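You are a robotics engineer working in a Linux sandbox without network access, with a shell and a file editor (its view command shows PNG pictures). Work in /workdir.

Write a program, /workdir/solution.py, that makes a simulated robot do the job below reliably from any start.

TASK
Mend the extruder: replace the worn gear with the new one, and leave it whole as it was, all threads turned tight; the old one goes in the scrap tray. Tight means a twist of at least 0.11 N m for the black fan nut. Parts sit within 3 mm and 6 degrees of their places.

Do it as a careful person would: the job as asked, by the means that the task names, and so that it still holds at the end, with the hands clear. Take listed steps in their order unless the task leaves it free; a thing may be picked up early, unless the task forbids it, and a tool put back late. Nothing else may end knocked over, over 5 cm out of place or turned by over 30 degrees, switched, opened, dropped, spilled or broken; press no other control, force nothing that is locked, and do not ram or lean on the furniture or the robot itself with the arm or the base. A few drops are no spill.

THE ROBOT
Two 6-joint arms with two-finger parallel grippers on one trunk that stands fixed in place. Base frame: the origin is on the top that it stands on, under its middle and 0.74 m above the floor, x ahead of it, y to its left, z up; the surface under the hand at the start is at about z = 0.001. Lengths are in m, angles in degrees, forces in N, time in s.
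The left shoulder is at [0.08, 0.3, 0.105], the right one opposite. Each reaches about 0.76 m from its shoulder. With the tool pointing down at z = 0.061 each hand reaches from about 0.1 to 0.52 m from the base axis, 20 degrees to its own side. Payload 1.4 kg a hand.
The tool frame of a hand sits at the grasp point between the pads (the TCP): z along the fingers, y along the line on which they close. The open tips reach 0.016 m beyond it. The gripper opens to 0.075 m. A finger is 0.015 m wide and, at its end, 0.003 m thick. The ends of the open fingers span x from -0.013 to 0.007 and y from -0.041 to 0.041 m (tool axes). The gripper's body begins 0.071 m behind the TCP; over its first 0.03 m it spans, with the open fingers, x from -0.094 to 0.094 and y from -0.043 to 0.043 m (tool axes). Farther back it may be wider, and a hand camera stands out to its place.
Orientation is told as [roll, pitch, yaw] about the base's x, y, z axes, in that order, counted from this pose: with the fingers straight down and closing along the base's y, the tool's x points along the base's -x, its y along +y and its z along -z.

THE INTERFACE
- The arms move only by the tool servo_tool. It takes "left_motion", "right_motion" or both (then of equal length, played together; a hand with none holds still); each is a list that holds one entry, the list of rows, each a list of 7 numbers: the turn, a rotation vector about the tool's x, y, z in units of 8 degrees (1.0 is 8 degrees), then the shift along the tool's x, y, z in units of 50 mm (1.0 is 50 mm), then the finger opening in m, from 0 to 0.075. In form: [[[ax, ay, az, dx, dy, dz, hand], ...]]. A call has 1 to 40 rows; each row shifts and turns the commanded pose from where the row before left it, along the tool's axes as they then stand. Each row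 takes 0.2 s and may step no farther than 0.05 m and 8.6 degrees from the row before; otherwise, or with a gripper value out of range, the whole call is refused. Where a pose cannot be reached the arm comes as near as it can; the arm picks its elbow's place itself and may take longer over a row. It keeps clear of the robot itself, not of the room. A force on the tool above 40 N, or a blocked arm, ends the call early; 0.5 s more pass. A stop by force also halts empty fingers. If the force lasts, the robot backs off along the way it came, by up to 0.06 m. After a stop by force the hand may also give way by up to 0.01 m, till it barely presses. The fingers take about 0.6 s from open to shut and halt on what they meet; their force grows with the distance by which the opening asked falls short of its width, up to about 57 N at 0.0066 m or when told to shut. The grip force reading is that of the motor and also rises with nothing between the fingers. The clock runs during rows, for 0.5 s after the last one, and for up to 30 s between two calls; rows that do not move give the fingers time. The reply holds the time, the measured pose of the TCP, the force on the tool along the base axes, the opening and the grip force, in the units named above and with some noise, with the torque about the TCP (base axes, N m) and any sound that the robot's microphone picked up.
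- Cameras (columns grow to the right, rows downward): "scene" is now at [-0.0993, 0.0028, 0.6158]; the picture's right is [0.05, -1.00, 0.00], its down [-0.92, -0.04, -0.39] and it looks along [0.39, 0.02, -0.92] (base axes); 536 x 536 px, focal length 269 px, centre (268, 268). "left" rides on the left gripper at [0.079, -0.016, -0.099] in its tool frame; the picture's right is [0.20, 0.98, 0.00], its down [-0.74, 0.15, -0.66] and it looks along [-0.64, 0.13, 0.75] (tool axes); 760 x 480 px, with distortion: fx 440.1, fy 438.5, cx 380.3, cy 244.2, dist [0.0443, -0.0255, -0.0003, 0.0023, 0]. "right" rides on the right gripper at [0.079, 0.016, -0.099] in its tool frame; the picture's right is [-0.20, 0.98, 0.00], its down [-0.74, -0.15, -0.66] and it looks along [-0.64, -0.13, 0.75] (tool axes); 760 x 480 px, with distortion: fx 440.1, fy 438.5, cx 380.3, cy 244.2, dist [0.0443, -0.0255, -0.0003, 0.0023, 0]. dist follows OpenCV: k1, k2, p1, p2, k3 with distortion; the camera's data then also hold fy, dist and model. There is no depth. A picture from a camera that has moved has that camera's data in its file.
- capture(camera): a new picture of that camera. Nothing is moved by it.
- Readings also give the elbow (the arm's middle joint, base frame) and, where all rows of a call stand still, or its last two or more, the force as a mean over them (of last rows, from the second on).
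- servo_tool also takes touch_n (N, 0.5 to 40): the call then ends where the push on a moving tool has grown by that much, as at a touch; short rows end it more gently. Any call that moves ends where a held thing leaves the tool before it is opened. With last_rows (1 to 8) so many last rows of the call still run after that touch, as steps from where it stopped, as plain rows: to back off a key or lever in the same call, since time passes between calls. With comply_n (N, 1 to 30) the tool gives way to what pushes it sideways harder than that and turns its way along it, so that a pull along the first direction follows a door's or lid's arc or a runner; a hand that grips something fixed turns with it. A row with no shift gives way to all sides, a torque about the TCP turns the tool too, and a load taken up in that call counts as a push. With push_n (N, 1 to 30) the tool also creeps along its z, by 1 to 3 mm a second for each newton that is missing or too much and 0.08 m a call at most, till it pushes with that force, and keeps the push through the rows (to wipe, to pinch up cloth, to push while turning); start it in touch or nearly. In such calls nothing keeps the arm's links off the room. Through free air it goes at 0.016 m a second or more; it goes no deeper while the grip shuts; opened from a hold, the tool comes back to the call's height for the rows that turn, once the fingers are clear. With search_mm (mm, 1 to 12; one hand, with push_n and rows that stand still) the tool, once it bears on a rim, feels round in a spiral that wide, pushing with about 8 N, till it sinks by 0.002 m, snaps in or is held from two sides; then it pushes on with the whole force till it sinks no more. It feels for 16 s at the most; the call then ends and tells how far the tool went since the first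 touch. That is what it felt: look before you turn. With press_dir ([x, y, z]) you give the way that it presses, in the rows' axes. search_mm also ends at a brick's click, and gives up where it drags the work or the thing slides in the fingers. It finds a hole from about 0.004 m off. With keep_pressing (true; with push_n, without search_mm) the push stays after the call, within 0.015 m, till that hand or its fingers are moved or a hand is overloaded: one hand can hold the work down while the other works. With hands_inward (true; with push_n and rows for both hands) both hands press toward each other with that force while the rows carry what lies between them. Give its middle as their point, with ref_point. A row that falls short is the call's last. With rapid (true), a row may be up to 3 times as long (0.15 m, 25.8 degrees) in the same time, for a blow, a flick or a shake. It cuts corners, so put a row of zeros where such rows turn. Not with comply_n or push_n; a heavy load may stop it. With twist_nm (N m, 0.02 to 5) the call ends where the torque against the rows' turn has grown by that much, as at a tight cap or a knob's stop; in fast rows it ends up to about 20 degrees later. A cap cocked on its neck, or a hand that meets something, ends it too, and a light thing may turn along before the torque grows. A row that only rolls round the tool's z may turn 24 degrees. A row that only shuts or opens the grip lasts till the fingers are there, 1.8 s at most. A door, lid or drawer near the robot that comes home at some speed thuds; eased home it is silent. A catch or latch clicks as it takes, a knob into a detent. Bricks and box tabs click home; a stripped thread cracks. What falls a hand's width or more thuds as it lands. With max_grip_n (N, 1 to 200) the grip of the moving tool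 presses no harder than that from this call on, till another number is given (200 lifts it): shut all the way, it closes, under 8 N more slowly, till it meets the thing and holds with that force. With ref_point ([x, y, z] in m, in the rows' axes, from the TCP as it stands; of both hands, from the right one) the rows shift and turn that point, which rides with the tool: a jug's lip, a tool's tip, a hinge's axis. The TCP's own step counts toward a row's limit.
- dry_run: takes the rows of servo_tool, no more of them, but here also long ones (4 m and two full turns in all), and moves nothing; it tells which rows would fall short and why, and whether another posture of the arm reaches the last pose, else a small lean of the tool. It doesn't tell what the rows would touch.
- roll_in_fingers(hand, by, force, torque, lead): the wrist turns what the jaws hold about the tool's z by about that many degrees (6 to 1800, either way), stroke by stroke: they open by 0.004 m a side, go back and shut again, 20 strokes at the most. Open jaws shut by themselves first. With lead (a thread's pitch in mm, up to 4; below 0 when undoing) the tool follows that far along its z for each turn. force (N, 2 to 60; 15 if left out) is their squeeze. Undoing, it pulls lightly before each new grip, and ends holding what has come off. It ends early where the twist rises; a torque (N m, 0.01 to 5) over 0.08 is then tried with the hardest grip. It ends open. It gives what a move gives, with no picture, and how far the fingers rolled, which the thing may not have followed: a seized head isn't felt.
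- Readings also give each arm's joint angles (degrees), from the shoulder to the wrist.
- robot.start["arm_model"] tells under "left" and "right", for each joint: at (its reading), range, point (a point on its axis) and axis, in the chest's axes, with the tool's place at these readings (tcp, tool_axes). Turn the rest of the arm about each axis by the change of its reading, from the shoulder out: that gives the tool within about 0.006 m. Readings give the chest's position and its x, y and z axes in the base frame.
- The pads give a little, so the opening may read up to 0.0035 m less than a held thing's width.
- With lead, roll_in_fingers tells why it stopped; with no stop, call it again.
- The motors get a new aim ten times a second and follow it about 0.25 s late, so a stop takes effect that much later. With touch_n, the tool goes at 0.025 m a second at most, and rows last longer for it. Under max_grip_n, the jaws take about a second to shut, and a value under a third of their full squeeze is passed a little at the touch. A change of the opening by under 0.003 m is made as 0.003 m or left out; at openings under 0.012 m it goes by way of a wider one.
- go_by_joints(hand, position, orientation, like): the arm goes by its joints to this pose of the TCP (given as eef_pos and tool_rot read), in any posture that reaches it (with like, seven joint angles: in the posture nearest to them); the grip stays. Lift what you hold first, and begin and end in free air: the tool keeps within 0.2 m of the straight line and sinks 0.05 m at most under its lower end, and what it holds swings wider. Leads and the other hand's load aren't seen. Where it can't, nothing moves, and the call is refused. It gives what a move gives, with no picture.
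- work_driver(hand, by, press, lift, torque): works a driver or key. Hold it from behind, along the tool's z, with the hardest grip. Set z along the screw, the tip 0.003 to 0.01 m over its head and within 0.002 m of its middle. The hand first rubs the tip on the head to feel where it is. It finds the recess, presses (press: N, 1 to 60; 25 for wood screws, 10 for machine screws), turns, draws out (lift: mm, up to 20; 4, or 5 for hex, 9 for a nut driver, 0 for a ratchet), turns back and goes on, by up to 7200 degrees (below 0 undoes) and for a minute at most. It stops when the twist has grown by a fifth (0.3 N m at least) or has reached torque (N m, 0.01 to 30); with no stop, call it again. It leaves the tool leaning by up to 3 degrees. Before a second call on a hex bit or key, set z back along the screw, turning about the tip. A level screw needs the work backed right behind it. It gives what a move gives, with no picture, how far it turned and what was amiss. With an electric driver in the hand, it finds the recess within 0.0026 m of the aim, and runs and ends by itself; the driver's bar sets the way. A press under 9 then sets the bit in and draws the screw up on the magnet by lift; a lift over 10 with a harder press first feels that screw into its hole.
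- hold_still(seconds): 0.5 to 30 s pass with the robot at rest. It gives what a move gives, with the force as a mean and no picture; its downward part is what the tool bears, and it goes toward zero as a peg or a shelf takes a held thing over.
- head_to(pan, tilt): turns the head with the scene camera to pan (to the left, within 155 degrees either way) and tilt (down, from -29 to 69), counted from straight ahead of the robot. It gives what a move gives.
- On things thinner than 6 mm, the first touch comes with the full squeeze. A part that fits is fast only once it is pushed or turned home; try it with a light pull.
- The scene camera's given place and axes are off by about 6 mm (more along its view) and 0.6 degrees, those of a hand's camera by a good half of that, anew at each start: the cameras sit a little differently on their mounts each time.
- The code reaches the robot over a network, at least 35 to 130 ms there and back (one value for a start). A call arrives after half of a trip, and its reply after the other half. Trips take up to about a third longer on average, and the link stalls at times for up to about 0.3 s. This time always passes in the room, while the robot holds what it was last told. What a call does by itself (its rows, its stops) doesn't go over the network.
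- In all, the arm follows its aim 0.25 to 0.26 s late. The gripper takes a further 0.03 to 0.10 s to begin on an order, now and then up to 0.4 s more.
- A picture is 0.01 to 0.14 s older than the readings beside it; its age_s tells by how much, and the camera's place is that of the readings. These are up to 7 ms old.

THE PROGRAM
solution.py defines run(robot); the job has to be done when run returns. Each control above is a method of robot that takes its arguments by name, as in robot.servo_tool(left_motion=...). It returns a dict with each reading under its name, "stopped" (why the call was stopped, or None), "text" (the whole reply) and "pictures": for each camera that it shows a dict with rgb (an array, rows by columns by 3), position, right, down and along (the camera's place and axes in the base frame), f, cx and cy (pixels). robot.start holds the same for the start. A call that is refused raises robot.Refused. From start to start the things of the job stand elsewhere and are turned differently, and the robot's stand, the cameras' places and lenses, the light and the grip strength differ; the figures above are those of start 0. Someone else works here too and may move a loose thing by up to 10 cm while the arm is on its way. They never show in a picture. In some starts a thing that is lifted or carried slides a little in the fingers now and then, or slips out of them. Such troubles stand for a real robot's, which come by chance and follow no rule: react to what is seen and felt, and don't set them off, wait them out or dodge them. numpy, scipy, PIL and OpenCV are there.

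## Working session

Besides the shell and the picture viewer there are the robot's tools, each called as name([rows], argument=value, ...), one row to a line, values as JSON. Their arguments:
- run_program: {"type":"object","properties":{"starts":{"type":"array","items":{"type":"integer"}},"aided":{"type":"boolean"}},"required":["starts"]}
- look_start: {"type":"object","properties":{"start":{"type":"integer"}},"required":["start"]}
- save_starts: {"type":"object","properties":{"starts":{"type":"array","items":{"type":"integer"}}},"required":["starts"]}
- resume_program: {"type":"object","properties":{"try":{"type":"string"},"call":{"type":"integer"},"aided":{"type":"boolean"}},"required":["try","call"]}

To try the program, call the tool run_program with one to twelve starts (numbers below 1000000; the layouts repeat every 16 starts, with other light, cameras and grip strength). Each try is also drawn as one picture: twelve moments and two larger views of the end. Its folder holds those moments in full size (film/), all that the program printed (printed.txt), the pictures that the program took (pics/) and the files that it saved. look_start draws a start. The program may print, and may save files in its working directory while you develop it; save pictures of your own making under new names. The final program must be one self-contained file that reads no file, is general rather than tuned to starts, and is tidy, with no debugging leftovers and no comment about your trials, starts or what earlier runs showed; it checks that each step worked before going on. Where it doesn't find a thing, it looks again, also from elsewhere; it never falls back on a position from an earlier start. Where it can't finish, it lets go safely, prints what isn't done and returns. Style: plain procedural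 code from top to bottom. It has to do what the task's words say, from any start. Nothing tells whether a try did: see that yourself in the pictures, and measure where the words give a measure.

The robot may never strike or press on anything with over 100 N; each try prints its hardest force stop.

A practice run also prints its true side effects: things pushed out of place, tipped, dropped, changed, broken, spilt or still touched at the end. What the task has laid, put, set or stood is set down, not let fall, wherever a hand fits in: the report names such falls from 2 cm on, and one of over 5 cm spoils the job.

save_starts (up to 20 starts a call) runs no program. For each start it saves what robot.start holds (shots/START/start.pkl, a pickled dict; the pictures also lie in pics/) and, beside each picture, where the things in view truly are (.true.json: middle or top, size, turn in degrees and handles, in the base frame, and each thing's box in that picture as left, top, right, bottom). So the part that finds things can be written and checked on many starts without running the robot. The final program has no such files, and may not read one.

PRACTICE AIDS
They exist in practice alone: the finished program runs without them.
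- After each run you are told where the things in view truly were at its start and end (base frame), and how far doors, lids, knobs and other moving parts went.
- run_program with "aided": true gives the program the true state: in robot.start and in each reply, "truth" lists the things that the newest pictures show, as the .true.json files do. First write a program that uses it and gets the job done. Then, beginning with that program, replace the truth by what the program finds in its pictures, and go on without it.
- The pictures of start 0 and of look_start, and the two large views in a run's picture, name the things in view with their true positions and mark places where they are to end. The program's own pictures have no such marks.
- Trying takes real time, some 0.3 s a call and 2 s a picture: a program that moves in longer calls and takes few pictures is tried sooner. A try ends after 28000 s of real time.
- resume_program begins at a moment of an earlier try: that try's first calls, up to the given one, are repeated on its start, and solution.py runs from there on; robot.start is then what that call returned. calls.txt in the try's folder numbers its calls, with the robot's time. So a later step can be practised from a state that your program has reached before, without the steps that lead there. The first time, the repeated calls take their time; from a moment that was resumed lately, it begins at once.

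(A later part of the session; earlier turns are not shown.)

run_program(starts=[162,163,164,165,166,167,168,169,170,171,172,175], aided=false)

```text
start 162: the program ran to its end; ended at 1610 s after 916 calls; force stops 0; side effects: none; picture: runs/025_start162/film.png
truly, at the start (base frame, m): new gear middle [0.382, 0.042, 0.009], turned -29.0 degrees; extruder cover middle [0.305, 0.067, 0.082], turned -90.0 degrees; heat sink middle [0.305, 0.068, 0.091], turned -90.0 degrees; cooling fan middle [0.305, 0.068, 0.102], turned -90.0 degrees; fan guard middle [0.305, 0.068, 0.11], turned -90.0 degrees; black fan nut middle [0.321, 0.051, 0.119], turned -90.0 degrees; black fan nut middle [0.289, 0.084, 0.119], turned -90.0 degrees; scrap tray top [0.27, -0.112, 0.006], turned 112.0 degrees; stepper driver middle [0.37, -0.292, 0.014], turned -90.0 degrees; stepper driver middle [0.43, -0.292, 0.014], turned -90.0 degrees; stepper driver middle [0.37, -0.237, 0.014], turned -90.0 degrees; stepper driver middle [0.43, -0.237, 0.014], turned -90.0 degrees; plug-in relay middle [0.305, -0.293, 0.017], turned -90.0 degrees; plug-in relay middle [0.305, -0.238, 0.017], turned -90.0 degrees; processor module middle [0.22, -0.377, 0.009], turned -90.0 degrees; scrap tray middle [0.27, -0.112, 0.013], turned 112.0 degrees
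truly, at the end (base frame, m): extruder cover middle [0.306, 0.068, 0.082], turned -90.0 degrees; heat sink middle [0.306, 0.068, 0.091], turned -90.0 degrees; cooling fan middle [0.305, 0.068, 0.102], turned -90.0 degrees; fan guard middle [0.305, 0.068, 0.11], turned -90.0 degrees; black fan nut middle [0.321, 0.051, 0.119], turned -32.0 degrees; black fan nut middle [0.289, 0.083, 0.119], turned -51.0 degrees; worn gear middle [0.274, -0.115, 0.013], turned 14.0 degrees; scrap tray top [0.27, -0.112, 0.006], turned 112.0 degrees; folded teal t-shirt middle [0.215, 0.609, 0.031], turned -89.0 degrees; yellow fuse middle [0.28, -0.628, 0.017], turned -90.0 degrees; red fuse middle [0.235, -0.628, 0.017], turned -90.0 degrees; terminal block middle [0.335, -0.627, 0.018], turned -90.0 degrees; folded teal t-shirt middle [0.218, 0.613, 0.01], turned -91.0 degrees; display module middle [0.22, -0.467, 0.01], turned -90.0 degrees; terminal block middle [0.387, -0.627, 0.018], turned -90.0 degrees; terminal block middle [0.439, -0.627, 0.018], turned -90.0 degrees
the cover slipped out of the fingers; trying again
the heat sink slipped out of the fingers; trying again
The far nut is turned to 0.19 N m.
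The near nut is turned to 0.23 N m.
The extruder is mended.

start 163: the program ran to its end; ended at 1549 s after 836 calls; force stops 0; side effects: none; picture: runs/025_start163/film.png
truly, at the start (base frame, m): new gear middle [0.174, -0.02, 0.007], turned -177.0 degrees; extruder cover middle [0.305, 0.017, 0.082], turned -90.0 degrees; heat sink middle [0.305, 0.018, 0.091], turned -90.0 degrees; cooling fan middle [0.305, 0.018, 0.102], turned -90.0 degrees; fan guard middle [0.305, 0.018, 0.11], turned -90.0 degrees; black fan nut middle [0.321, 0.001, 0.119], turned -90.0 degrees; black fan nut middle [0.289, 0.034, 0.119], turned -90.0 degrees; scrap tray top [0.282, -0.174, 0.006], turned 96.0 degrees; stepper driver middle [0.37, -0.287, 0.014], turned -90.0 degrees; stepper driver middle [0.43, -0.287, 0.014], turned -90.0 degrees; stepper driver middle [0.37, -0.342, 0.014], turned -90.0 degrees; stepper driver middle [0.43, -0.342, 0.014], turned -90.0 degrees; plug-in relay middle [0.305, -0.288, 0.017], turned -90.0 degrees; plug-in relay middle [0.305, -0.343, 0.017], turned -90.0 degrees; scrap tray middle [0.282, -0.174, 0.013], turned 96.0 degrees; leaflet middle [0.619, -0.502, 0.133], turned -90.0 degrees
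truly, at the end (base frame, m): extruder cover middle [0.305, 0.017, 0.082], turned -90.0 degrees; heat sink middle [0.305, 0.017, 0.091], turned -90.0 degrees; cooling fan middle [0.305, 0.017, 0.102], turned -90.0 degrees; fan guard middle [0.305, 0.017, 0.11], turned -90.0 degrees; black fan nut middle [0.321, 0.001, 0.119], turned -38.0 degrees; black fan nut middle [0.289, 0.034, 0.119], turned -30.0 degrees; worn gear middle [0.288, -0.164, 0.013], turned -88.0 degrees; scrap tray top [0.282, -0.174, 0.006], turned 96.0 degrees; folded teal t-shirt middle [0.215, 0.559, 0.031], turned -89.0 degrees; folded teal t-shirt middle [0.218, 0.563, 0.01], turned -91.0 degrees; menu knob middle [0.22, -0.592, 0.01], turned -90.0 degrees; display module middle [0.22, -0.517, 0.01], turned -90.0 degrees; yellow fuse middle [0.28, -0.678, 0.017], turned -90.0 degrees; red fuse middle [0.235, -0.678, 0.017], turned -90.0 degrees; terminal block middle [0.335, -0.677, 0.018], turned -90.0 degrees; processor module middle [0.22, -0.427, 0.009], turned -90.0 degrees
The far nut is turned to 0.23 N m.
The near nut is turned to 0.23 N m.
The extruder is mended.

start 164: the program ran to its end; ended at 1656 s after 910 calls; force stops 0; side effects: none; picture: runs/025_start164/film.png
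truly, at the start (base frame, m): new gear middle [0.239, -0.055, 0.009], turned -92.0 degrees; extruder cover middle [0.305, -0.033, 0.082], turned -90.0 degrees; heat sink middle [0.305, -0.032, 0.091], turned -90.0 degrees; cooling fan middle [0.305, -0.032, 0.102], turned -90.0 degrees; fan guard middle [0.305, -0.032, 0.11], turned -90.0 degrees; black fan nut middle [0.321, -0.049, 0.119], turned -90.0 degrees; black fan nut middle [0.289, -0.016, 0.119], turned -90.0 degrees; scrap tray top [0.349, -0.234, 0.006], turned 90.0 degrees; stepper driver middle [0.37, -0.337, 0.014], turned -90.0 degrees; stepper driver middle [0.43, -0.337, 0.014], turned -90.0 degrees; scrap tray middle [0.349, -0.234, 0.013], turned 90.0 degrees; plug-in relay middle [0.305, -0.338, 0.017], turned -90.0 degrees; stepper driver middle [0.37, -0.392, 0.014], turned -90.0 degrees; stepper driver middle [0.43, -0.392, 0.014], turned -90.0 degrees; plug-in relay middle [0.305, -0.393, 0.017], turned -90.0 degrees; processor module middle [0.22, -0.477, 0.009], turned -90.0 degrees
truly, at the end (base frame, m): new gear middle [0.305, -0.033, 0.062], turned -169.0 degrees; shaft bearing middle [0.305, -0.033, 0.073], turned -88.0 degrees; extruder cover middle [0.305, -0.032, 0.082], turned -91.0 degrees; heat sink middle [0.306, -0.033, 0.091], turned -90.0 degrees; cooling fan middle [0.305, -0.033, 0.102], turned -90.0 degrees; fan guard middle [0.305, -0.032, 0.11], turned -90.0 degrees; black fan nut middle [0.321, -0.049, 0.119], turned -50.0 degrees; black fan nut middle [0.289, -0.016, 0.119], turned -39.0 degrees; worn gear middle [0.348, -0.236, 0.013], turned -22.0 degrees; scrap tray top [0.349, -0.234, 0.006], turned 90.0 degrees; folded teal t-shirt middle [0.215, 0.509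, 0.031], turned -89.0 degrees; display module middle [0.22, -0.567, 0.01], turned -90.0 degrees; folded teal t-shirt middle [0.218, 0.513, 0.01], turned -91.0 degrees; processor module middle [0.22, -0.477, 0.009], turned -90.0 degrees; menu knob middle [0.22, -0.642, 0.01], turned -90.0 degrees; plug-in relay middle [0.305, -0.393, 0.017], turned -90.0 degrees
the cover is not where it was; trying again
The far nut is turned to 0.22 N m.
The near nut is turned to 0.22 N m.
The extruder is mended.

start 165: the program ran to its end; ended at 1649 s after 905 calls; force stops 0; side effects: none; picture: runs/025_start165/film.png
truly, at the start (base frame, m): new gear middle [0.2, -0.077, 0.009], turned -43.0 degrees; extruder cover middle [0.255, 0.017, 0.082], turned -90.0 degrees; heat sink middle [0.255, 0.018, 0.091], turned -90.0 degrees; cooling fan middle [0.255, 0.018, 0.102], turned -90.0 degrees; fan guard middle [0.255, 0.018, 0.11], turned -90.0 degrees; black fan nut middle [0.271, 0.001, 0.119], turned -90.0 degrees; black fan nut middle [0.239, 0.034, 0.119], turned -90.0 degrees; scrap tray top [0.318, -0.103, 0.006], turned 55.0 degrees; stepper driver middle [0.38, -0.287, 0.014], turned -90.0 degrees; stepper driver middle [0.38, -0.342, 0.014], turned -90.0 degrees; stepper driver middle [0.32, -0.287, 0.014], turned -90.0 degrees; stepper driver middle [0.32, -0.342, 0.014], turned -90.0 degrees; plug-in relay middle [0.255, -0.288, 0.017], turned -90.0 degrees; plug-in relay middle [0.255, -0.343, 0.017], turned -90.0 degrees; leaflet middle [0.549, 0.142, 0.133], turned -86.0 degrees; scrap tray middle [0.318, -0.103, 0.013], turned 55.0 degrees
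truly, at the end (base frame, m): extruder cover middle [0.256, 0.018, 0.082], turned -90.0 degrees; heat sink middle [0.255, 0.018, 0.091], turned -90.0 degrees; cooling fan middle [0.255, 0.018, 0.102], turned -89.0 degrees; fan guard middle [0.254, 0.018, 0.11], turned -90.0 degrees; black fan nut middle [0.271, 0.001, 0.119], turned -36.0 degrees; black fan nut middle [0.239, 0.033, 0.119], turned 98.0 degrees; worn gear middle [0.32, -0.107, 0.013], turned 9.0 degrees; scrap tray top [0.318, -0.103, 0.006], turned 55.0 degrees; folded teal t-shirt middle [0.165, 0.559, 0.031], turned -89.0 degrees; folded teal t-shirt middle [0.168, 0.563, 0.01], turned -91.0 degrees; display module middle [0.17, -0.517, 0.01], turned -90.0 degrees; terminal block middle [0.285, -0.677, 0.018], turned -90.0 degrees; menu knob middle [0.17, -0.592, 0.01], turned -90.0 degrees; yellow fuse middle [0.23, -0.678, 0.017], turned -90.0 degrees; terminal block middle [0.337, -0.677, 0.018], turned -90.0 degrees; red fuse middle [0.185, -0.678, 0.017], turned -90.0 degrees
the worn gear clings to the bearing; trying again
the fingers did not get round the worn gear; trying again
The far nut is turned to 0.21 N m.
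the near nut slipped out of the fingers; trying again
The near nut is turned to 0.21 N m.
The extruder is mended.

start 166: the program ran to its end; ended at 1498 s after 843 calls; force stops 0; side effects: none; picture: runs/025_start166/film.png
truly, at the start (base frame, m): new gear middle [0.231, 0.109, 0.009], turned 110.0 degrees; extruder cover middle [0.305, 0.117, 0.082], turned -90.0 degrees; heat sink middle [0.305, 0.118, 0.091], turned -90.0 degrees; cooling fan middle [0.305, 0.118, 0.102], turned -90.0 degrees; fan guard middle [0.305, 0.118, 0.11], turned -90.0 degrees; scrap tray top [0.222, -0.064, 0.006], turned 54.0 degrees; stepper driver middle [0.37, -0.242, 0.014], turned -90.0 degrees; stepper driver middle [0.43, -0.242, 0.014], turned -90.0 degrees; plug-in relay middle [0.305, -0.243, 0.017], turned -90.0 degrees; stepper driver middle [0.37, -0.187, 0.014], turned -90.0 degrees; stepper driver middle [0.43, -0.187, 0.014], turned -90.0 degrees; plug-in relay middle [0.305, -0.188, 0.017], turned -90.0 degrees; processor module middle [0.22, -0.327, 0.009], turned -90.0 degrees; leaflet middle [0.619, -0.402, 0.133], turned -90.0 degrees; leaflet middle [0.598, 0.091, 0.133], turned -91.0 degrees; scrap tray middle [0.222, -0.064, 0.013], turned 54.0 degrees
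truly, at the end (base frame, m): extruder cover middle [0.305, 0.118, 0.082], turned -90.0 degrees; heat sink middle [0.305, 0.118, 0.091], turned -90.0 degrees; cooling fan middle [0.305, 0.118, 0.102], turned -90.0 degrees; fan guard middle [0.305, 0.118, 0.11], turned -90.0 degrees; black fan nut middle [0.321, 0.101, 0.119], turned -35.0 degrees; black fan nut middle [0.289, 0.133, 0.119], turned -27.0 degrees; worn gear middle [0.225, -0.07, 0.013], turned -100.0 degrees; scrap tray top [0.222, -0.064, 0.006], turned 54.0 degrees; yellow fuse middle [0.28, -0.578, 0.017], turned -90.0 degrees; red fuse middle [0.235, -0.578, 0.017], turned -90.0 degrees; terminal block middle [0.335, -0.577, 0.018], turned -90.0 degrees; folded teal t-shirt middle [0.215, 0.659, 0.031], turned -89.0 degrees; terminal block middle [0.387, -0.577, 0.018], turned -90.0 degrees; folded teal t-shirt middle [0.218, 0.663, 0.01], turned -91.0 degrees; display module middle [0.22, -0.417, 0.01], turned -90.0 degrees; terminal block middle [0.439, -0.577, 0.018], turned -90.0 degrees
The far nut is turned to 0.22 N m.
The near nut is turned to 0.23 N m.
The extruder is mended.

start 167: the program ran to its end; ended at 1538 s after 848 calls; force stops 0; side effects: none; picture: runs/025_start167/film.png
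truly, at the start (base frame, m): new gear middle [0.142, 0.067, 0.007], turned -25.0 degrees; extruder cover middle [0.305, 0.167, 0.082], turned -90.0 degrees; heat sink middle [0.305, 0.168, 0.091], turned -90.0 degrees; cooling fan middle [0.305, 0.168, 0.102], turned -90.0 degrees; fan guard middle [0.305, 0.168, 0.11], turned -90.0 degrees; black fan nut middle [0.321, 0.151, 0.119], turned -90.0 degrees; black fan nut middle [0.289, 0.184, 0.119], turned -90.0 degrees; scrap tray top [0.211, -0.078, 0.006], turned 84.0 degrees; stepper driver middle [0.37, -0.192, 0.014], turned -90.0 degrees; stepper driver middle [0.43, -0.192, 0.014], turned -90.0 degrees; plug-in relay middle [0.305, -0.193, 0.017], turned -90.0 degrees; stepper driver middle [0.43, -0.137, 0.014], turned -90.0 degrees; plug-in relay middle [0.305, -0.138, 0.017], turned -90.0 degrees; processor module middle [0.22, -0.277, 0.009], turned -90.0 degrees; leaflet middle [0.619, -0.352, 0.133], turned -90.0 degrees; display module middle [0.22, -0.367, 0.01], turned -90.0 degrees
truly, at the end (base frame, m): extruder cover middle [0.305, 0.168, 0.082], turned -90.0 degrees; heat sink middle [0.305, 0.167, 0.091], turned -90.0 degrees; cooling fan middle [0.305, 0.167, 0.102], turned -90.0 degrees; fan guard middle [0.305, 0.168, 0.11], turned -90.0 degrees; black fan nut middle [0.321, 0.151, 0.119], turned 81.0 degrees; black fan nut middle [0.289, 0.183, 0.119], turned -38.0 degrees; worn gear middle [0.215, -0.086, 0.013], turned -104.0 degrees; scrap tray top [0.211, -0.078, 0.006], turned 84.0 degrees; yellow fuse middle [0.28, -0.528, 0.017], turned -90.0 degrees; terminal block middle [0.335, -0.527, 0.018], turned -90.0 degrees; terminal block middle [0.387, -0.527, 0.018], turned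 -90.0 degrees; menu knob middle [0.22, -0.442, 0.01], turned -90.0 degrees; folded teal t-shirt middle [0.215, 0.709, 0.031], turned -89.0 degrees; terminal block middle [0.439, -0.527, 0.018], turned -90.0 degrees; folded teal t-shirt middle [0.218, 0.713, 0.01], turned -91.0 degrees; display module middle [0.22, -0.367, 0.01], turned -90.0 degrees
the bearing is not where it was; trying again
The far nut is turned to 0.21 N m.
The near nut is turned to 0.21 N m.
The extruder is mended.

start 168: the program ran to its end; ended at 1507 s after 810 calls; force stops 0; side effects: none; picture: runs/025_start168/film.png
truly, at the start (base frame, m): new gear middle [0.17, 0.049, 0.009], turned -6.0 degrees; heat sink middle [0.255, 0.068, 0.091], turned -90.0 degrees; cooling fan middle [0.255, 0.068, 0.102], turned -90.0 degrees; fan guard middle [0.255, 0.068, 0.11], turned -90.0 degrees; black fan nut middle [0.271, 0.051, 0.119], turned -90.0 degrees; black fan nut middle [0.239, 0.084, 0.119], turned -90.0 degrees; scrap tray top [0.236, -0.111, 0.006], turned 172.0 degrees; stepper driver middle [0.38, -0.292, 0.014], turned -90.0 degrees; stepper driver middle [0.38, -0.237, 0.014], turned -90.0 degrees; stepper driver middle [0.32, -0.292, 0.014], turned -90.0 degrees; stepper driver middle [0.32, -0.237, 0.014], turned -90.0 degrees; plug-in relay middle [0.255, -0.293, 0.017], turned -90.0 degrees; plug-in relay middle [0.255, -0.238, 0.017], turned -90.0 degrees; leaflet middle [0.569, -0.452, 0.133], turned -90.0 degrees; leaflet middle [0.551, 0.07, 0.133], turned -93.0 degrees; scrap tray middle [0.236, -0.111, 0.013], turned 172.0 degrees
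truly, at the end (base frame, m): extruder cover middle [0.255, 0.067, 0.082], turned -91.0 degrees; heat sink middle [0.255, 0.068, 0.091], turned -90.0 degrees; cooling fan middle [0.255, 0.067, 0.102], turned -91.0 degrees; fan guard middle [0.256, 0.067, 0.11], turned -90.0 degrees; black fan nut middle [0.271, 0.051, 0.119], turned -152.0 degrees; black fan nut middle [0.239, 0.084, 0.119], turned -31.0 degrees; worn gear middle [0.241, -0.117, 0.013], turned 9.0 degrees; scrap tray top [0.236, -0.111, 0.006], turned 172.0 degrees; terminal block middle [0.285, -0.627, 0.018], turned -90.0 degrees; yellow fuse middle [0.23, -0.628, 0.017], turned -90.0 degrees; terminal block middle [0.337, -0.627, 0.018], turned -90.0 degrees; red fuse middle [0.185, -0.628, 0.017], turned -90.0 degrees; folded teal t-shirt middle [0.165, 0.609, 0.031], turned -89.0 degrees; terminal block middle [0.389, -0.627, 0.018], turned -90.0 degrees; folded teal t-shirt middle [0.168, 0.613, 0.01], turned -91.0 degrees; processor module middle [0.17, -0.377, 0.009], turned -90.0 degrees
The far nut is turned to 0.22 N m.
The near nut is turned to 0.23 N m.
The extruder is mended.

start 169: the program ran to its end; ended at 1506 s after 841 calls; force stops 0; side effects: none; picture: runs/025_start169/film.png
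truly, at the start (base frame, m): new gear middle [0.192, -0.142, 0.009], turned 132.0 degrees; extruder cover middle [0.305, -0.033, 0.082], turned -90.0 degrees; heat sink middle [0.305, -0.032, 0.091], turned -90.0 degrees; cooling fan middle [0.305, -0.032, 0.102], turned -90.0 degrees; fan guard middle [0.305, -0.032, 0.11], turned -90.0 degrees; black fan nut middle [0.321, -0.049, 0.119], turned -90.0 degrees; black fan nut middle [0.289, -0.016, 0.119], turned -90.0 degrees; scrap tray top [0.293, -0.233, 0.006], turned 121.0 degrees; stepper driver middle [0.37, -0.337, 0.014], turned -90.0 degrees; stepper driver middle [0.43, -0.337, 0.014], turned -90.0 degrees; plug-in relay middle [0.305, -0.338, 0.017], turned -90.0 degrees; stepper driver middle [0.37, -0.392, 0.014], turned -90.0 degrees; stepper driver middle [0.43, -0.392, 0.014], turned -90.0 degrees; plug-in relay middle [0.305, -0.393, 0.017], turned -90.0 degrees; scrap tray middle [0.293, -0.233, 0.013], turned 121.0 degrees; processor module middle [0.22, -0.477, 0.009], turned -90.0 degrees
truly, at the end (base frame, m): extruder cover middle [0.306, -0.032, 0.082], turned -90.0 degrees; heat sink middle [0.305, -0.032, 0.091], turned -90.0 degrees; cooling fan middle [0.305, -0.033, 0.102], turned -90.0 degrees; fan guard middle [0.304, -0.032, 0.11], turned -90.0 degrees; black fan nut middle [0.321, -0.048, 0.119], turned 66.0 degrees; black fan nut middle [0.289, -0.017, 0.119], turned -33.0 degrees; worn gear middle [0.293, -0.232, 0.013], turned -20.0 degrees; scrap tray top [0.293, -0.233, 0.006], turned 121.0 degrees; folded teal t-shirt middle [0.215, 0.509, 0.031], turned -89.0 degrees; display module middle [0.22, -0.567, 0.01], turned -90.0 degrees; folded teal t-shirt middle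 [0.218, 0.513, 0.01], turned -91.0 degrees; menu knob middle [0.22, -0.642, 0.01], turned -90.0 degrees; processor module middle [0.22, -0.477, 0.009], turned -90.0 degrees; yellow fuse middle [0.28, -0.728, 0.017], turned -90.0 degrees; red fuse middle [0.235, -0.728, 0.017], turned -90.0 degrees; plug-in relay middle [0.305, -0.393, 0.017], turned -90.0 degrees
The far nut is turned to 0.19 N m.
The near nut is turned to 0.19 N m.
The extruder is mended.

start 170: the program ran to its end; ended at 1522 s after 842 calls; force stops 0; side effects: none; picture: runs/025_start170/film.png
truly, at the start (base frame, m): new gear middle [0.155, 0.067, 0.007], turned 49.0 degrees; heat sink middle [0.305, 0.068, 0.091], turned -90.0 degrees; cooling fan middle [0.305, 0.068, 0.102], turned -90.0 degrees; fan guard middle [0.305, 0.068, 0.11], turned -90.0 degrees; black fan nut middle [0.321, 0.051, 0.119], turned -90.0 degrees; black fan nut middle [0.289, 0.084, 0.119], turned -90.0 degrees; scrap tray top [0.259, -0.09, 0.006], turned -98.0 degrees; stepper driver middle [0.37, -0.292, 0.014], turned -90.0 degrees; stepper driver middle [0.43, -0.292, 0.014], turned -90.0 degrees; stepper driver middle [0.37, -0.237, 0.014], turned -90.0 degrees; stepper driver middle [0.43, -0.237, 0.014], turned -90.0 degrees; plug-in relay middle [0.305, -0.293, 0.017], turned -90.0 degrees; plug-in relay middle [0.305, -0.238, 0.017], turned -90.0 degrees; processor module middle [0.22, -0.377, 0.009], turned -90.0 degrees; leaflet middle [0.619, -0.452, 0.133], turned -90.0 degrees; scrap tray middle [0.259, -0.09, 0.013], turned -98.0 degrees
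truly, at the end (base frame, m): extruder cover middle [0.305, 0.067, 0.082], turned -90.0 degrees; heat sink middle [0.306, 0.068, 0.091], turned -90.0 degrees; cooling fan middle [0.305, 0.068, 0.102], turned -90.0 degrees; fan guard middle [0.305, 0.067, 0.11], turned -90.0 degrees; black fan nut middle [0.321, 0.052, 0.119], turned -17.0 degrees; black fan nut middle [0.289, 0.084, 0.119], turned -47.0 degrees; worn gear middle [0.265, -0.098, 0.013], turned -69.0 degrees; scrap tray top [0.259, -0.09, 0.006], turned -98.0 degrees; folded teal t-shirt middle [0.215, 0.609, 0.031], turned -89.0 degrees; yellow fuse middle [0.28, -0.628, 0.017], turned -90.0 degrees; red fuse middle [0.235, -0.628, 0.017], turned -90.0 degrees; menu knob middle [0.22, -0.542, 0.01], turned -90.0 degrees; folded teal t-shirt middle [0.218, 0.613, 0.01], turned -91.0 degrees; terminal block middle [0.335, -0.627, 0.018], turned -90.0 degrees; display module middle [0.22, -0.467, 0.01], turned -90.0 degrees; terminal block middle [0.387, -0.627, 0.018], turned -90.0 degrees
the fan slipped out of the fingers; trying again
the far nut slipped out of the fingers; trying again
The far nut is turned to 0.21 N m.
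The near nut is turned to 0.21 N m.
The extruder is mended.

start 171: the program ran to its end; ended at 1494 s after 840 calls; force stops 0; side effects: none; picture: runs/025_start171/film.png
truly, at the start (base frame, m): new gear middle [0.105, -0.027, 0.007], turned 4.0 degrees; extruder cover middle [0.305, 0.067, 0.082], turned -90.0 degrees; heat sink middle [0.305, 0.068, 0.091], turned -90.0 degrees; cooling fan middle [0.305, 0.068, 0.102], turned -90.0 degrees; fan guard middle [0.305, 0.068, 0.11], turned -90.0 degrees; black fan nut middle [0.321, 0.051, 0.119], turned -90.0 degrees; black fan nut middle [0.289, 0.084, 0.119], turned -90.0 degrees; scrap tray top [0.355, -0.123, 0.006], turned 14.0 degrees; stepper driver middle [0.37, -0.292, 0.014], turned -90.0 degrees; stepper driver middle [0.43, -0.292, 0.014], turned -90.0 degrees; stepper driver middle [0.37, -0.237, 0.014], turned -90.0 degrees; stepper driver middle [0.43, -0.237, 0.014], turned -90.0 degrees; plug-in relay middle [0.305, -0.293, 0.017], turned -90.0 degrees; plug-in relay middle [0.305, -0.238, 0.017], turned -90.0 degrees; scrap tray middle [0.355, -0.123, 0.013], turned 14.0 degrees; processor module middle [0.22, -0.377, 0.009], turned -90.0 degrees
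truly, at the end (base frame, m): extruder cover middle [0.305, 0.068, 0.082], turned -90.0 degrees; heat sink middle [0.306, 0.068, 0.091], turned -90.0 degrees; cooling fan middle [0.305, 0.068, 0.102], turned -90.0 degrees; fan guard middle [0.304, 0.068, 0.11], turned -90.0 degrees; black fan nut middle [0.321, 0.051, 0.119], turned 49.0 degrees; black fan nut middle [0.289, 0.083, 0.119], turned -33.0 degrees; worn gear middle [0.345, -0.134, 0.013], turned -78.0 degrees; scrap tray top [0.355, -0.124, 0.006], turned 14.0 degrees; folded teal t-shirt middle [0.215, 0.609, 0.031], turned -89.0 degrees; yellow fuse middle [0.28, -0.628, 0.017], turned -90.0 degrees; red fuse middle [0.235, -0.628, 0.017], turned -90.0 degrees; terminal block middle [0.335, -0.627, 0.018], turned -90.0 degrees; folded teal t-shirt middle [0.218, 0.613, 0.01], turned -91.0 degrees; display module middle [0.22, -0.467, 0.01], turned -90.0 degrees; terminal block middle [0.387, -0.627, 0.018], turned -90.0 degrees; terminal block middle [0.439, -0.627, 0.018], turned -90.0 degrees
The far nut is turned to 0.25 N m.
The near nut is turned to 0.20 N m.
The extruder is mended.

start 172: the program ran to its end; ended at 1530 s after 831 calls; force stops 0; side effects: none; picture: runs/025_start172/film.png
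truly, at the start (base frame, m): cooling fan middle [0.305, 0.018, 0.102], turned -90.0 degrees; fan guard middle [0.305, 0.018, 0.11], turned -90.0 degrees; scrap tray top [0.145, -0.097, 0.005], turned 56.0 degrees; stepper driver middle [0.37, -0.287, 0.014], turned -90.0 degrees; stepper driver middle [0.43, -0.287, 0.014], turned -90.0 degrees; stepper driver middle [0.37, -0.342, 0.014], turned -90.0 degrees; stepper driver middle [0.43, -0.342, 0.014], turned -90.0 degrees; plug-in relay middle [0.305, -0.288, 0.017], turned -90.0 degrees; plug-in relay middle [0.305, -0.343, 0.017], turned -90.0 degrees; leaflet middle [0.619, -0.502, 0.133], turned -90.0 degrees; display module middle [0.22, -0.517, 0.01], turned -90.0 degrees; leaflet middle [0.603, 0.057, 0.133], turned -90.0 degrees; folded teal t-shirt middle [0.215, 0.559, 0.031], turned -89.0 degrees; folded teal t-shirt middle [0.218, 0.563, 0.01], turned -91.0 degrees; scrap tray middle [0.145, -0.097, 0.012], turned 56.0 degrees; menu knob middle [0.22, -0.592, 0.01], turned -90.0 degrees
truly, at the end (base frame, m): extruder cover middle [0.306, 0.018, 0.082], turned -90.0 degrees; heat sink middle [0.305, 0.018, 0.091], turned -90.0 degrees; cooling fan middle [0.306, 0.018, 0.102], turned -90.0 degrees; fan guard middle [0.305, 0.017, 0.11], turned -90.0 degrees; black fan nut middle [0.321, 0.002, 0.119], turned -16.0 degrees; black fan nut middle [0.289, 0.034, 0.119], turned -45.0 degrees; worn gear middle [0.147, -0.101, 0.012], turned -102.0 degrees; scrap tray top [0.145, -0.097, 0.005], turned 56.0 degrees; folded teal t-shirt middle [0.215, 0.559, 0.031], turned -89.0 degrees; folded teal t-shirt middle [0.218, 0.563, 0.01], turned -91.0 degrees; menu knob middle [0.22, -0.592, 0.01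], turned -90.0 degrees; display module middle [0.22, -0.517, 0.01], turned -90.0 degrees; yellow fuse middle [0.28, -0.678, 0.017], turned -90.0 degrees; red fuse middle [0.235, -0.678, 0.017], turned -90.0 degrees; terminal block middle [0.335, -0.677, 0.018], turned -90.0 degrees; processor module middle [0.22, -0.427, 0.009], turned -90.0 degrees
The far nut is turned to 0.21 N m.
The near nut is turned to 0.19 N m.
The extruder is mended.

start 175: the program ran to its end; ended at 1446 s after 857 calls; force stops 0; side effects: none; picture: runs/025_start175/film.png
truly, at the start (base frame, m): new gear middle [0.119, -0.039, 0.007], turned 115.0 degrees; extruder cover middle [0.305, 0.117, 0.082], turned -90.0 degrees; heat sink middle [0.305, 0.118, 0.091], turned -90.0 degrees; cooling fan middle [0.305, 0.118, 0.102], turned -90.0 degrees; fan guard middle [0.305, 0.118, 0.11], turned -90.0 degrees; black fan nut middle [0.321, 0.101, 0.119], turned -90.0 degrees; black fan nut middle [0.289, 0.134, 0.119], turned -90.0 degrees; scrap tray top [0.31, -0.048, 0.006], turned 70.0 degrees; stepper driver middle [0.37, -0.242, 0.014], turned -90.0 degrees; stepper driver middle [0.43, -0.242, 0.014], turned -90.0 degrees; plug-in relay middle [0.305, -0.243, 0.017], turned -90.0 degrees; stepper driver middle [0.37, -0.187, 0.014], turned -90.0 degrees; stepper driver middle [0.43, -0.187, 0.014], turned -90.0 degrees; plug-in relay middle [0.305, -0.188, 0.017], turned -90.0 degrees; processor module middle [0.22, -0.327, 0.009], turned -90.0 degrees; leaflet middle [0.619, -0.402, 0.133], turned -90.0 degrees
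truly, at the end (base frame, m): extruder cover middle [0.305, 0.118, 0.082], turned -90.0 degrees; heat sink middle [0.305, 0.118, 0.091], turned -90.0 degrees; cooling fan middle [0.305, 0.117, 0.102], turned -90.0 degrees; fan guard middle [0.305, 0.117, 0.11], turned -90.0 degrees; black fan nut middle [0.321, 0.102, 0.119], turned 63.0 degrees; black fan nut middle [0.289, 0.134, 0.119], turned -48.0 degrees; worn gear middle [0.311, -0.052, 0.013], turned -77.0 degrees; scrap tray top [0.31, -0.048, 0.006], turned 70.0 degrees; yellow fuse middle [0.28, -0.578, 0.017], turned -90.0 degrees; red fuse middle [0.235, -0.578, 0.017], turned -90.0 degrees; terminal block middle [0.335, -0.577, 0.018], turned -90.0 degrees; terminal block middle [0.387, -0.577, 0.018], turned -90.0 degrees; folded teal t-shirt middle [0.215, 0.659, 0.031], turned -89.0 degrees; display module middle [0.22, -0.417, 0.01], turned -90.0 degrees; folded teal t-shirt middle [0.218, 0.663, 0.01], turned -91.0 degrees; terminal block middle [0.439, -0.577, 0.018], turned -90.0 degrees
The far nut is turned to 0.21 N m.
The near nut is turned to 0.20 N m.
The extruder is mended.
```

```bash
cd /workdir; cat dev/inside2.py; cd dev; python3 inside2.py 025 162 163 164 165 166 167 168 169 170 171 172 175; ls -la ../pics/inside*; cmp ../solution.py ../bak/v020/solution_final.py && echo same; cmp ../solution.py ../runs/025_start162/solution.py && echo same-as-run
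```

```text
import sys, glob, json, os, cv2, numpy as np
E={0:(.255,.018),5:(.255,.018),8:(.255,.068),3:(.305,.018),12:(.305,.018),4:(.305,-.032),9:(.305,-.032),6:(.305,.118),15:(.305,.118),7:(.305,.168)}
rows=[]
for s in map(int,sys.argv[2:]):
    run=f'/workdir/runs/{sys.argv[1]}_start{s}'; e=np.r_[E.get(s%16,(.305,.068)),.072]
    fs=sorted((f for f in glob.glob(run+'/pics/*.png') if 'scene' not in f and '/000_' not in f), key=lambda f:int(os.path.basename(f).split('_')[0]))
    near=[]
    for f in fs:
        p=json.load(open(f[:-4]+'.json')); d=e-p['position']; z=d@p['along']
        if z<.05 or z>.25: continue
        u,v=int(p['cx']+p['f']*(d@p['right'])/z), int(p['cy']+p['f']*(d@p['down'])/z)
        if not(200<u<560 and 80<v<380): continue
        near.append(cv2.resize(cv2.imread(f)[v-70:v+70,u-70:u+70],(105,105),interpolation=cv2.INTER_AREA))
    ims=[i.copy() for i in near[-23:-11]]
    cv2.putText(ims[0],str(s),(2,14),0,.5,(0,255,0),1)
    rows.append(np.hstack(ims))
cv2.imwrite(f'/workdir/pics/inside0.png',np.vstack(rows))
-rw-r--r-- 1 agent agent  944404 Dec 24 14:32 ../pics/inside0.png
-rw-r--r-- 1 agent agent 1786339 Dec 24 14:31 ../pics/inside1.png
same
same-as-runTraceback (most recent call last):
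  File "/workdir/dev/inside2.py", line 17, in <module>
    cv2.imwrite(f'/workdir/pics/inside0.png',np.vstack(rows))
                                             ~~~~~~~~~^^^^^^
    return _nx.concatenate(arrs, 0, dtype=dtype, casting=casting)
           ~~~~~~~~~~~~~~~^^^^^^^^^^^^^^^^^^^^^^^^^^^^^^^^^^^^^^^
ValueError: all the input array dimensions except for the concatenation axis must match exactly, but along dimension 1, the array at index 0 has size 1260 and the array at index 10 has size 525
```

```bash
cd /workdir/dev; for s in 162 172 175; do ls ../runs/025_start$s/pics/*.png | wc -l; done; sed -i 's/    rows.append(np.hstack(ims))/    ims += [np.zeros((105,105,3),np.uint8)]*(12-len(ims)); print(s,len(fs),len(near)); rows.append(np.hstack(ims))/' inside2.py; python3 inside2.py 025 162 163 164 165 166 167 168 169 170 171 172 175
```

```text
117
96
97
162 111 41
163 94 34
164 124 29
165 102 36
166 97 46
167 97 42
168 94 38
169 94 33
170 96 35
171 93 39
172 92 16
175 93 43
```

View /workdir/pics/inside0.png

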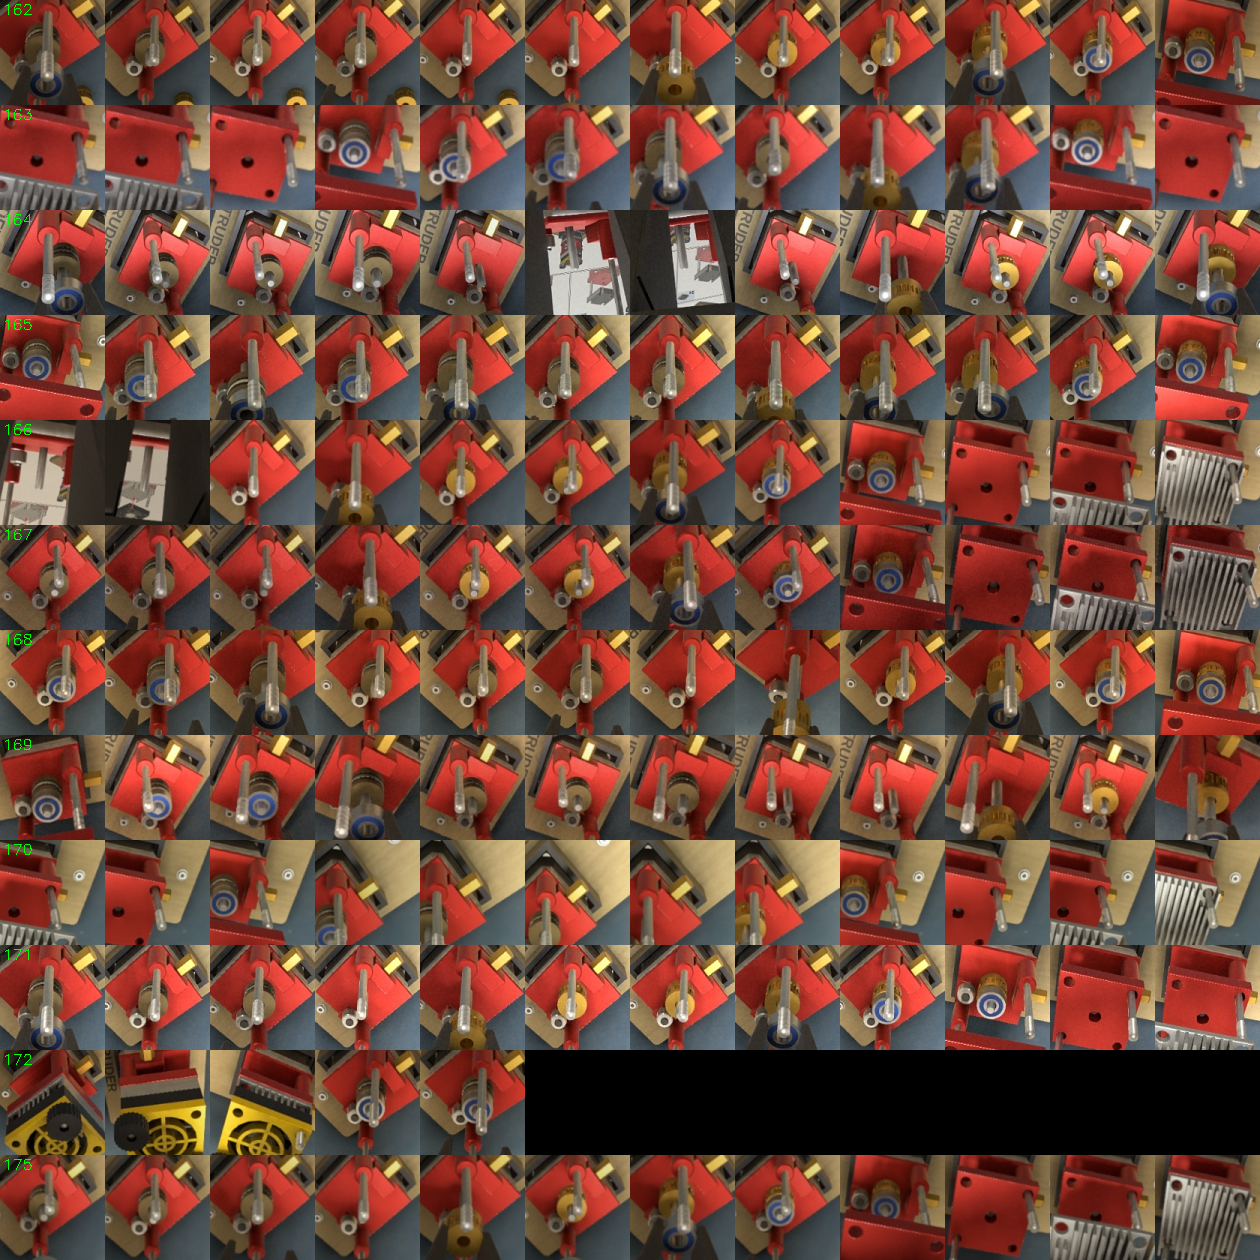

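```bash
cd /workdir/dev; sed -e 's/200<u<560 and 80<v<380/70<u<690 and 70<v<410/' -e 's/near\[-23:-11\]/near[-34:-10]/' -e 's/(12-len(ims))/(24-len(ims))/' -e 's/rows.append(np.hstack(ims))/rows += [np.hstack(ims[:12]), np.hstack(ims[12:])]/' inside2.py > inside3.py; python3 inside3.py 025 169 172 170
```

```text
169 94 46
172 92 29
170 96 37
```

View /workdir/pics/inside0.png

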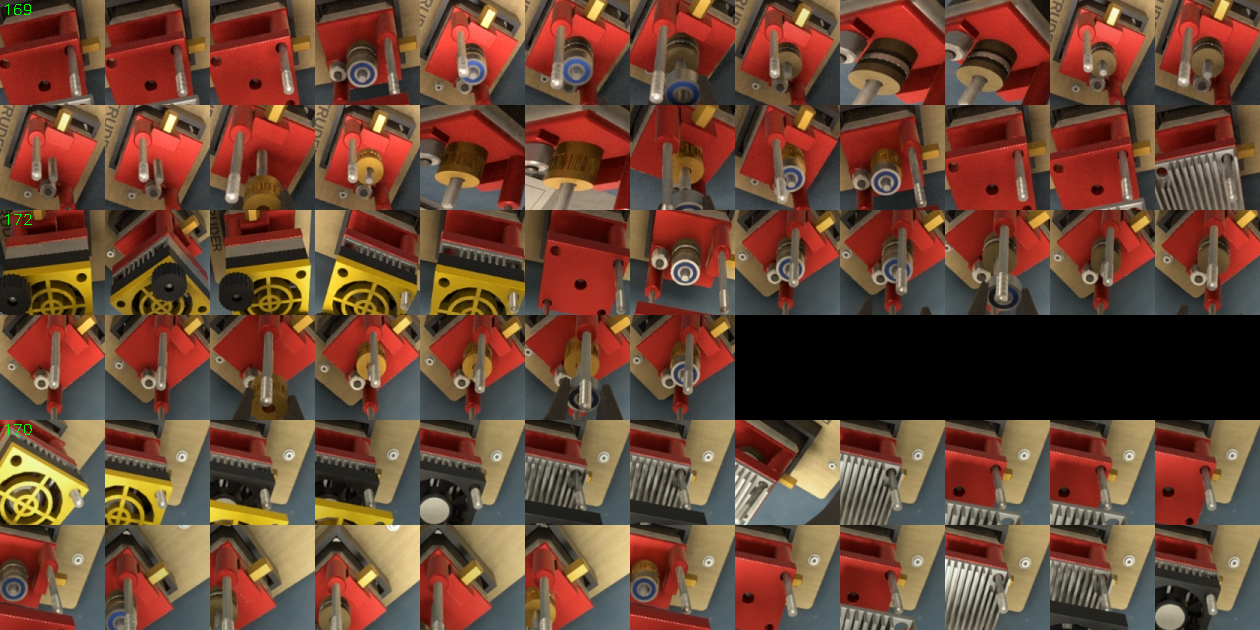

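View /workdir/runs/025_start172/film.png

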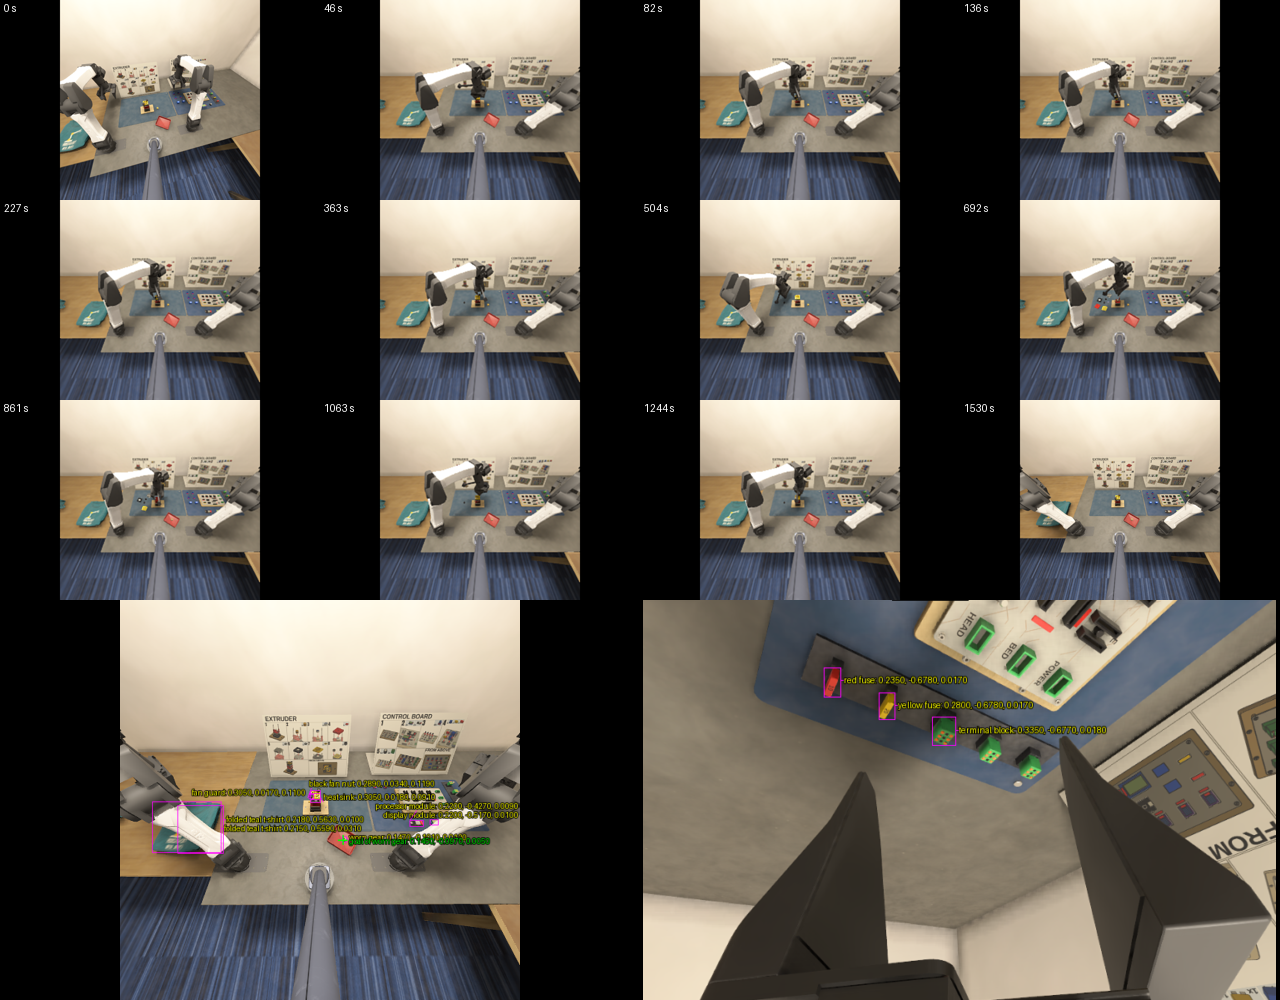

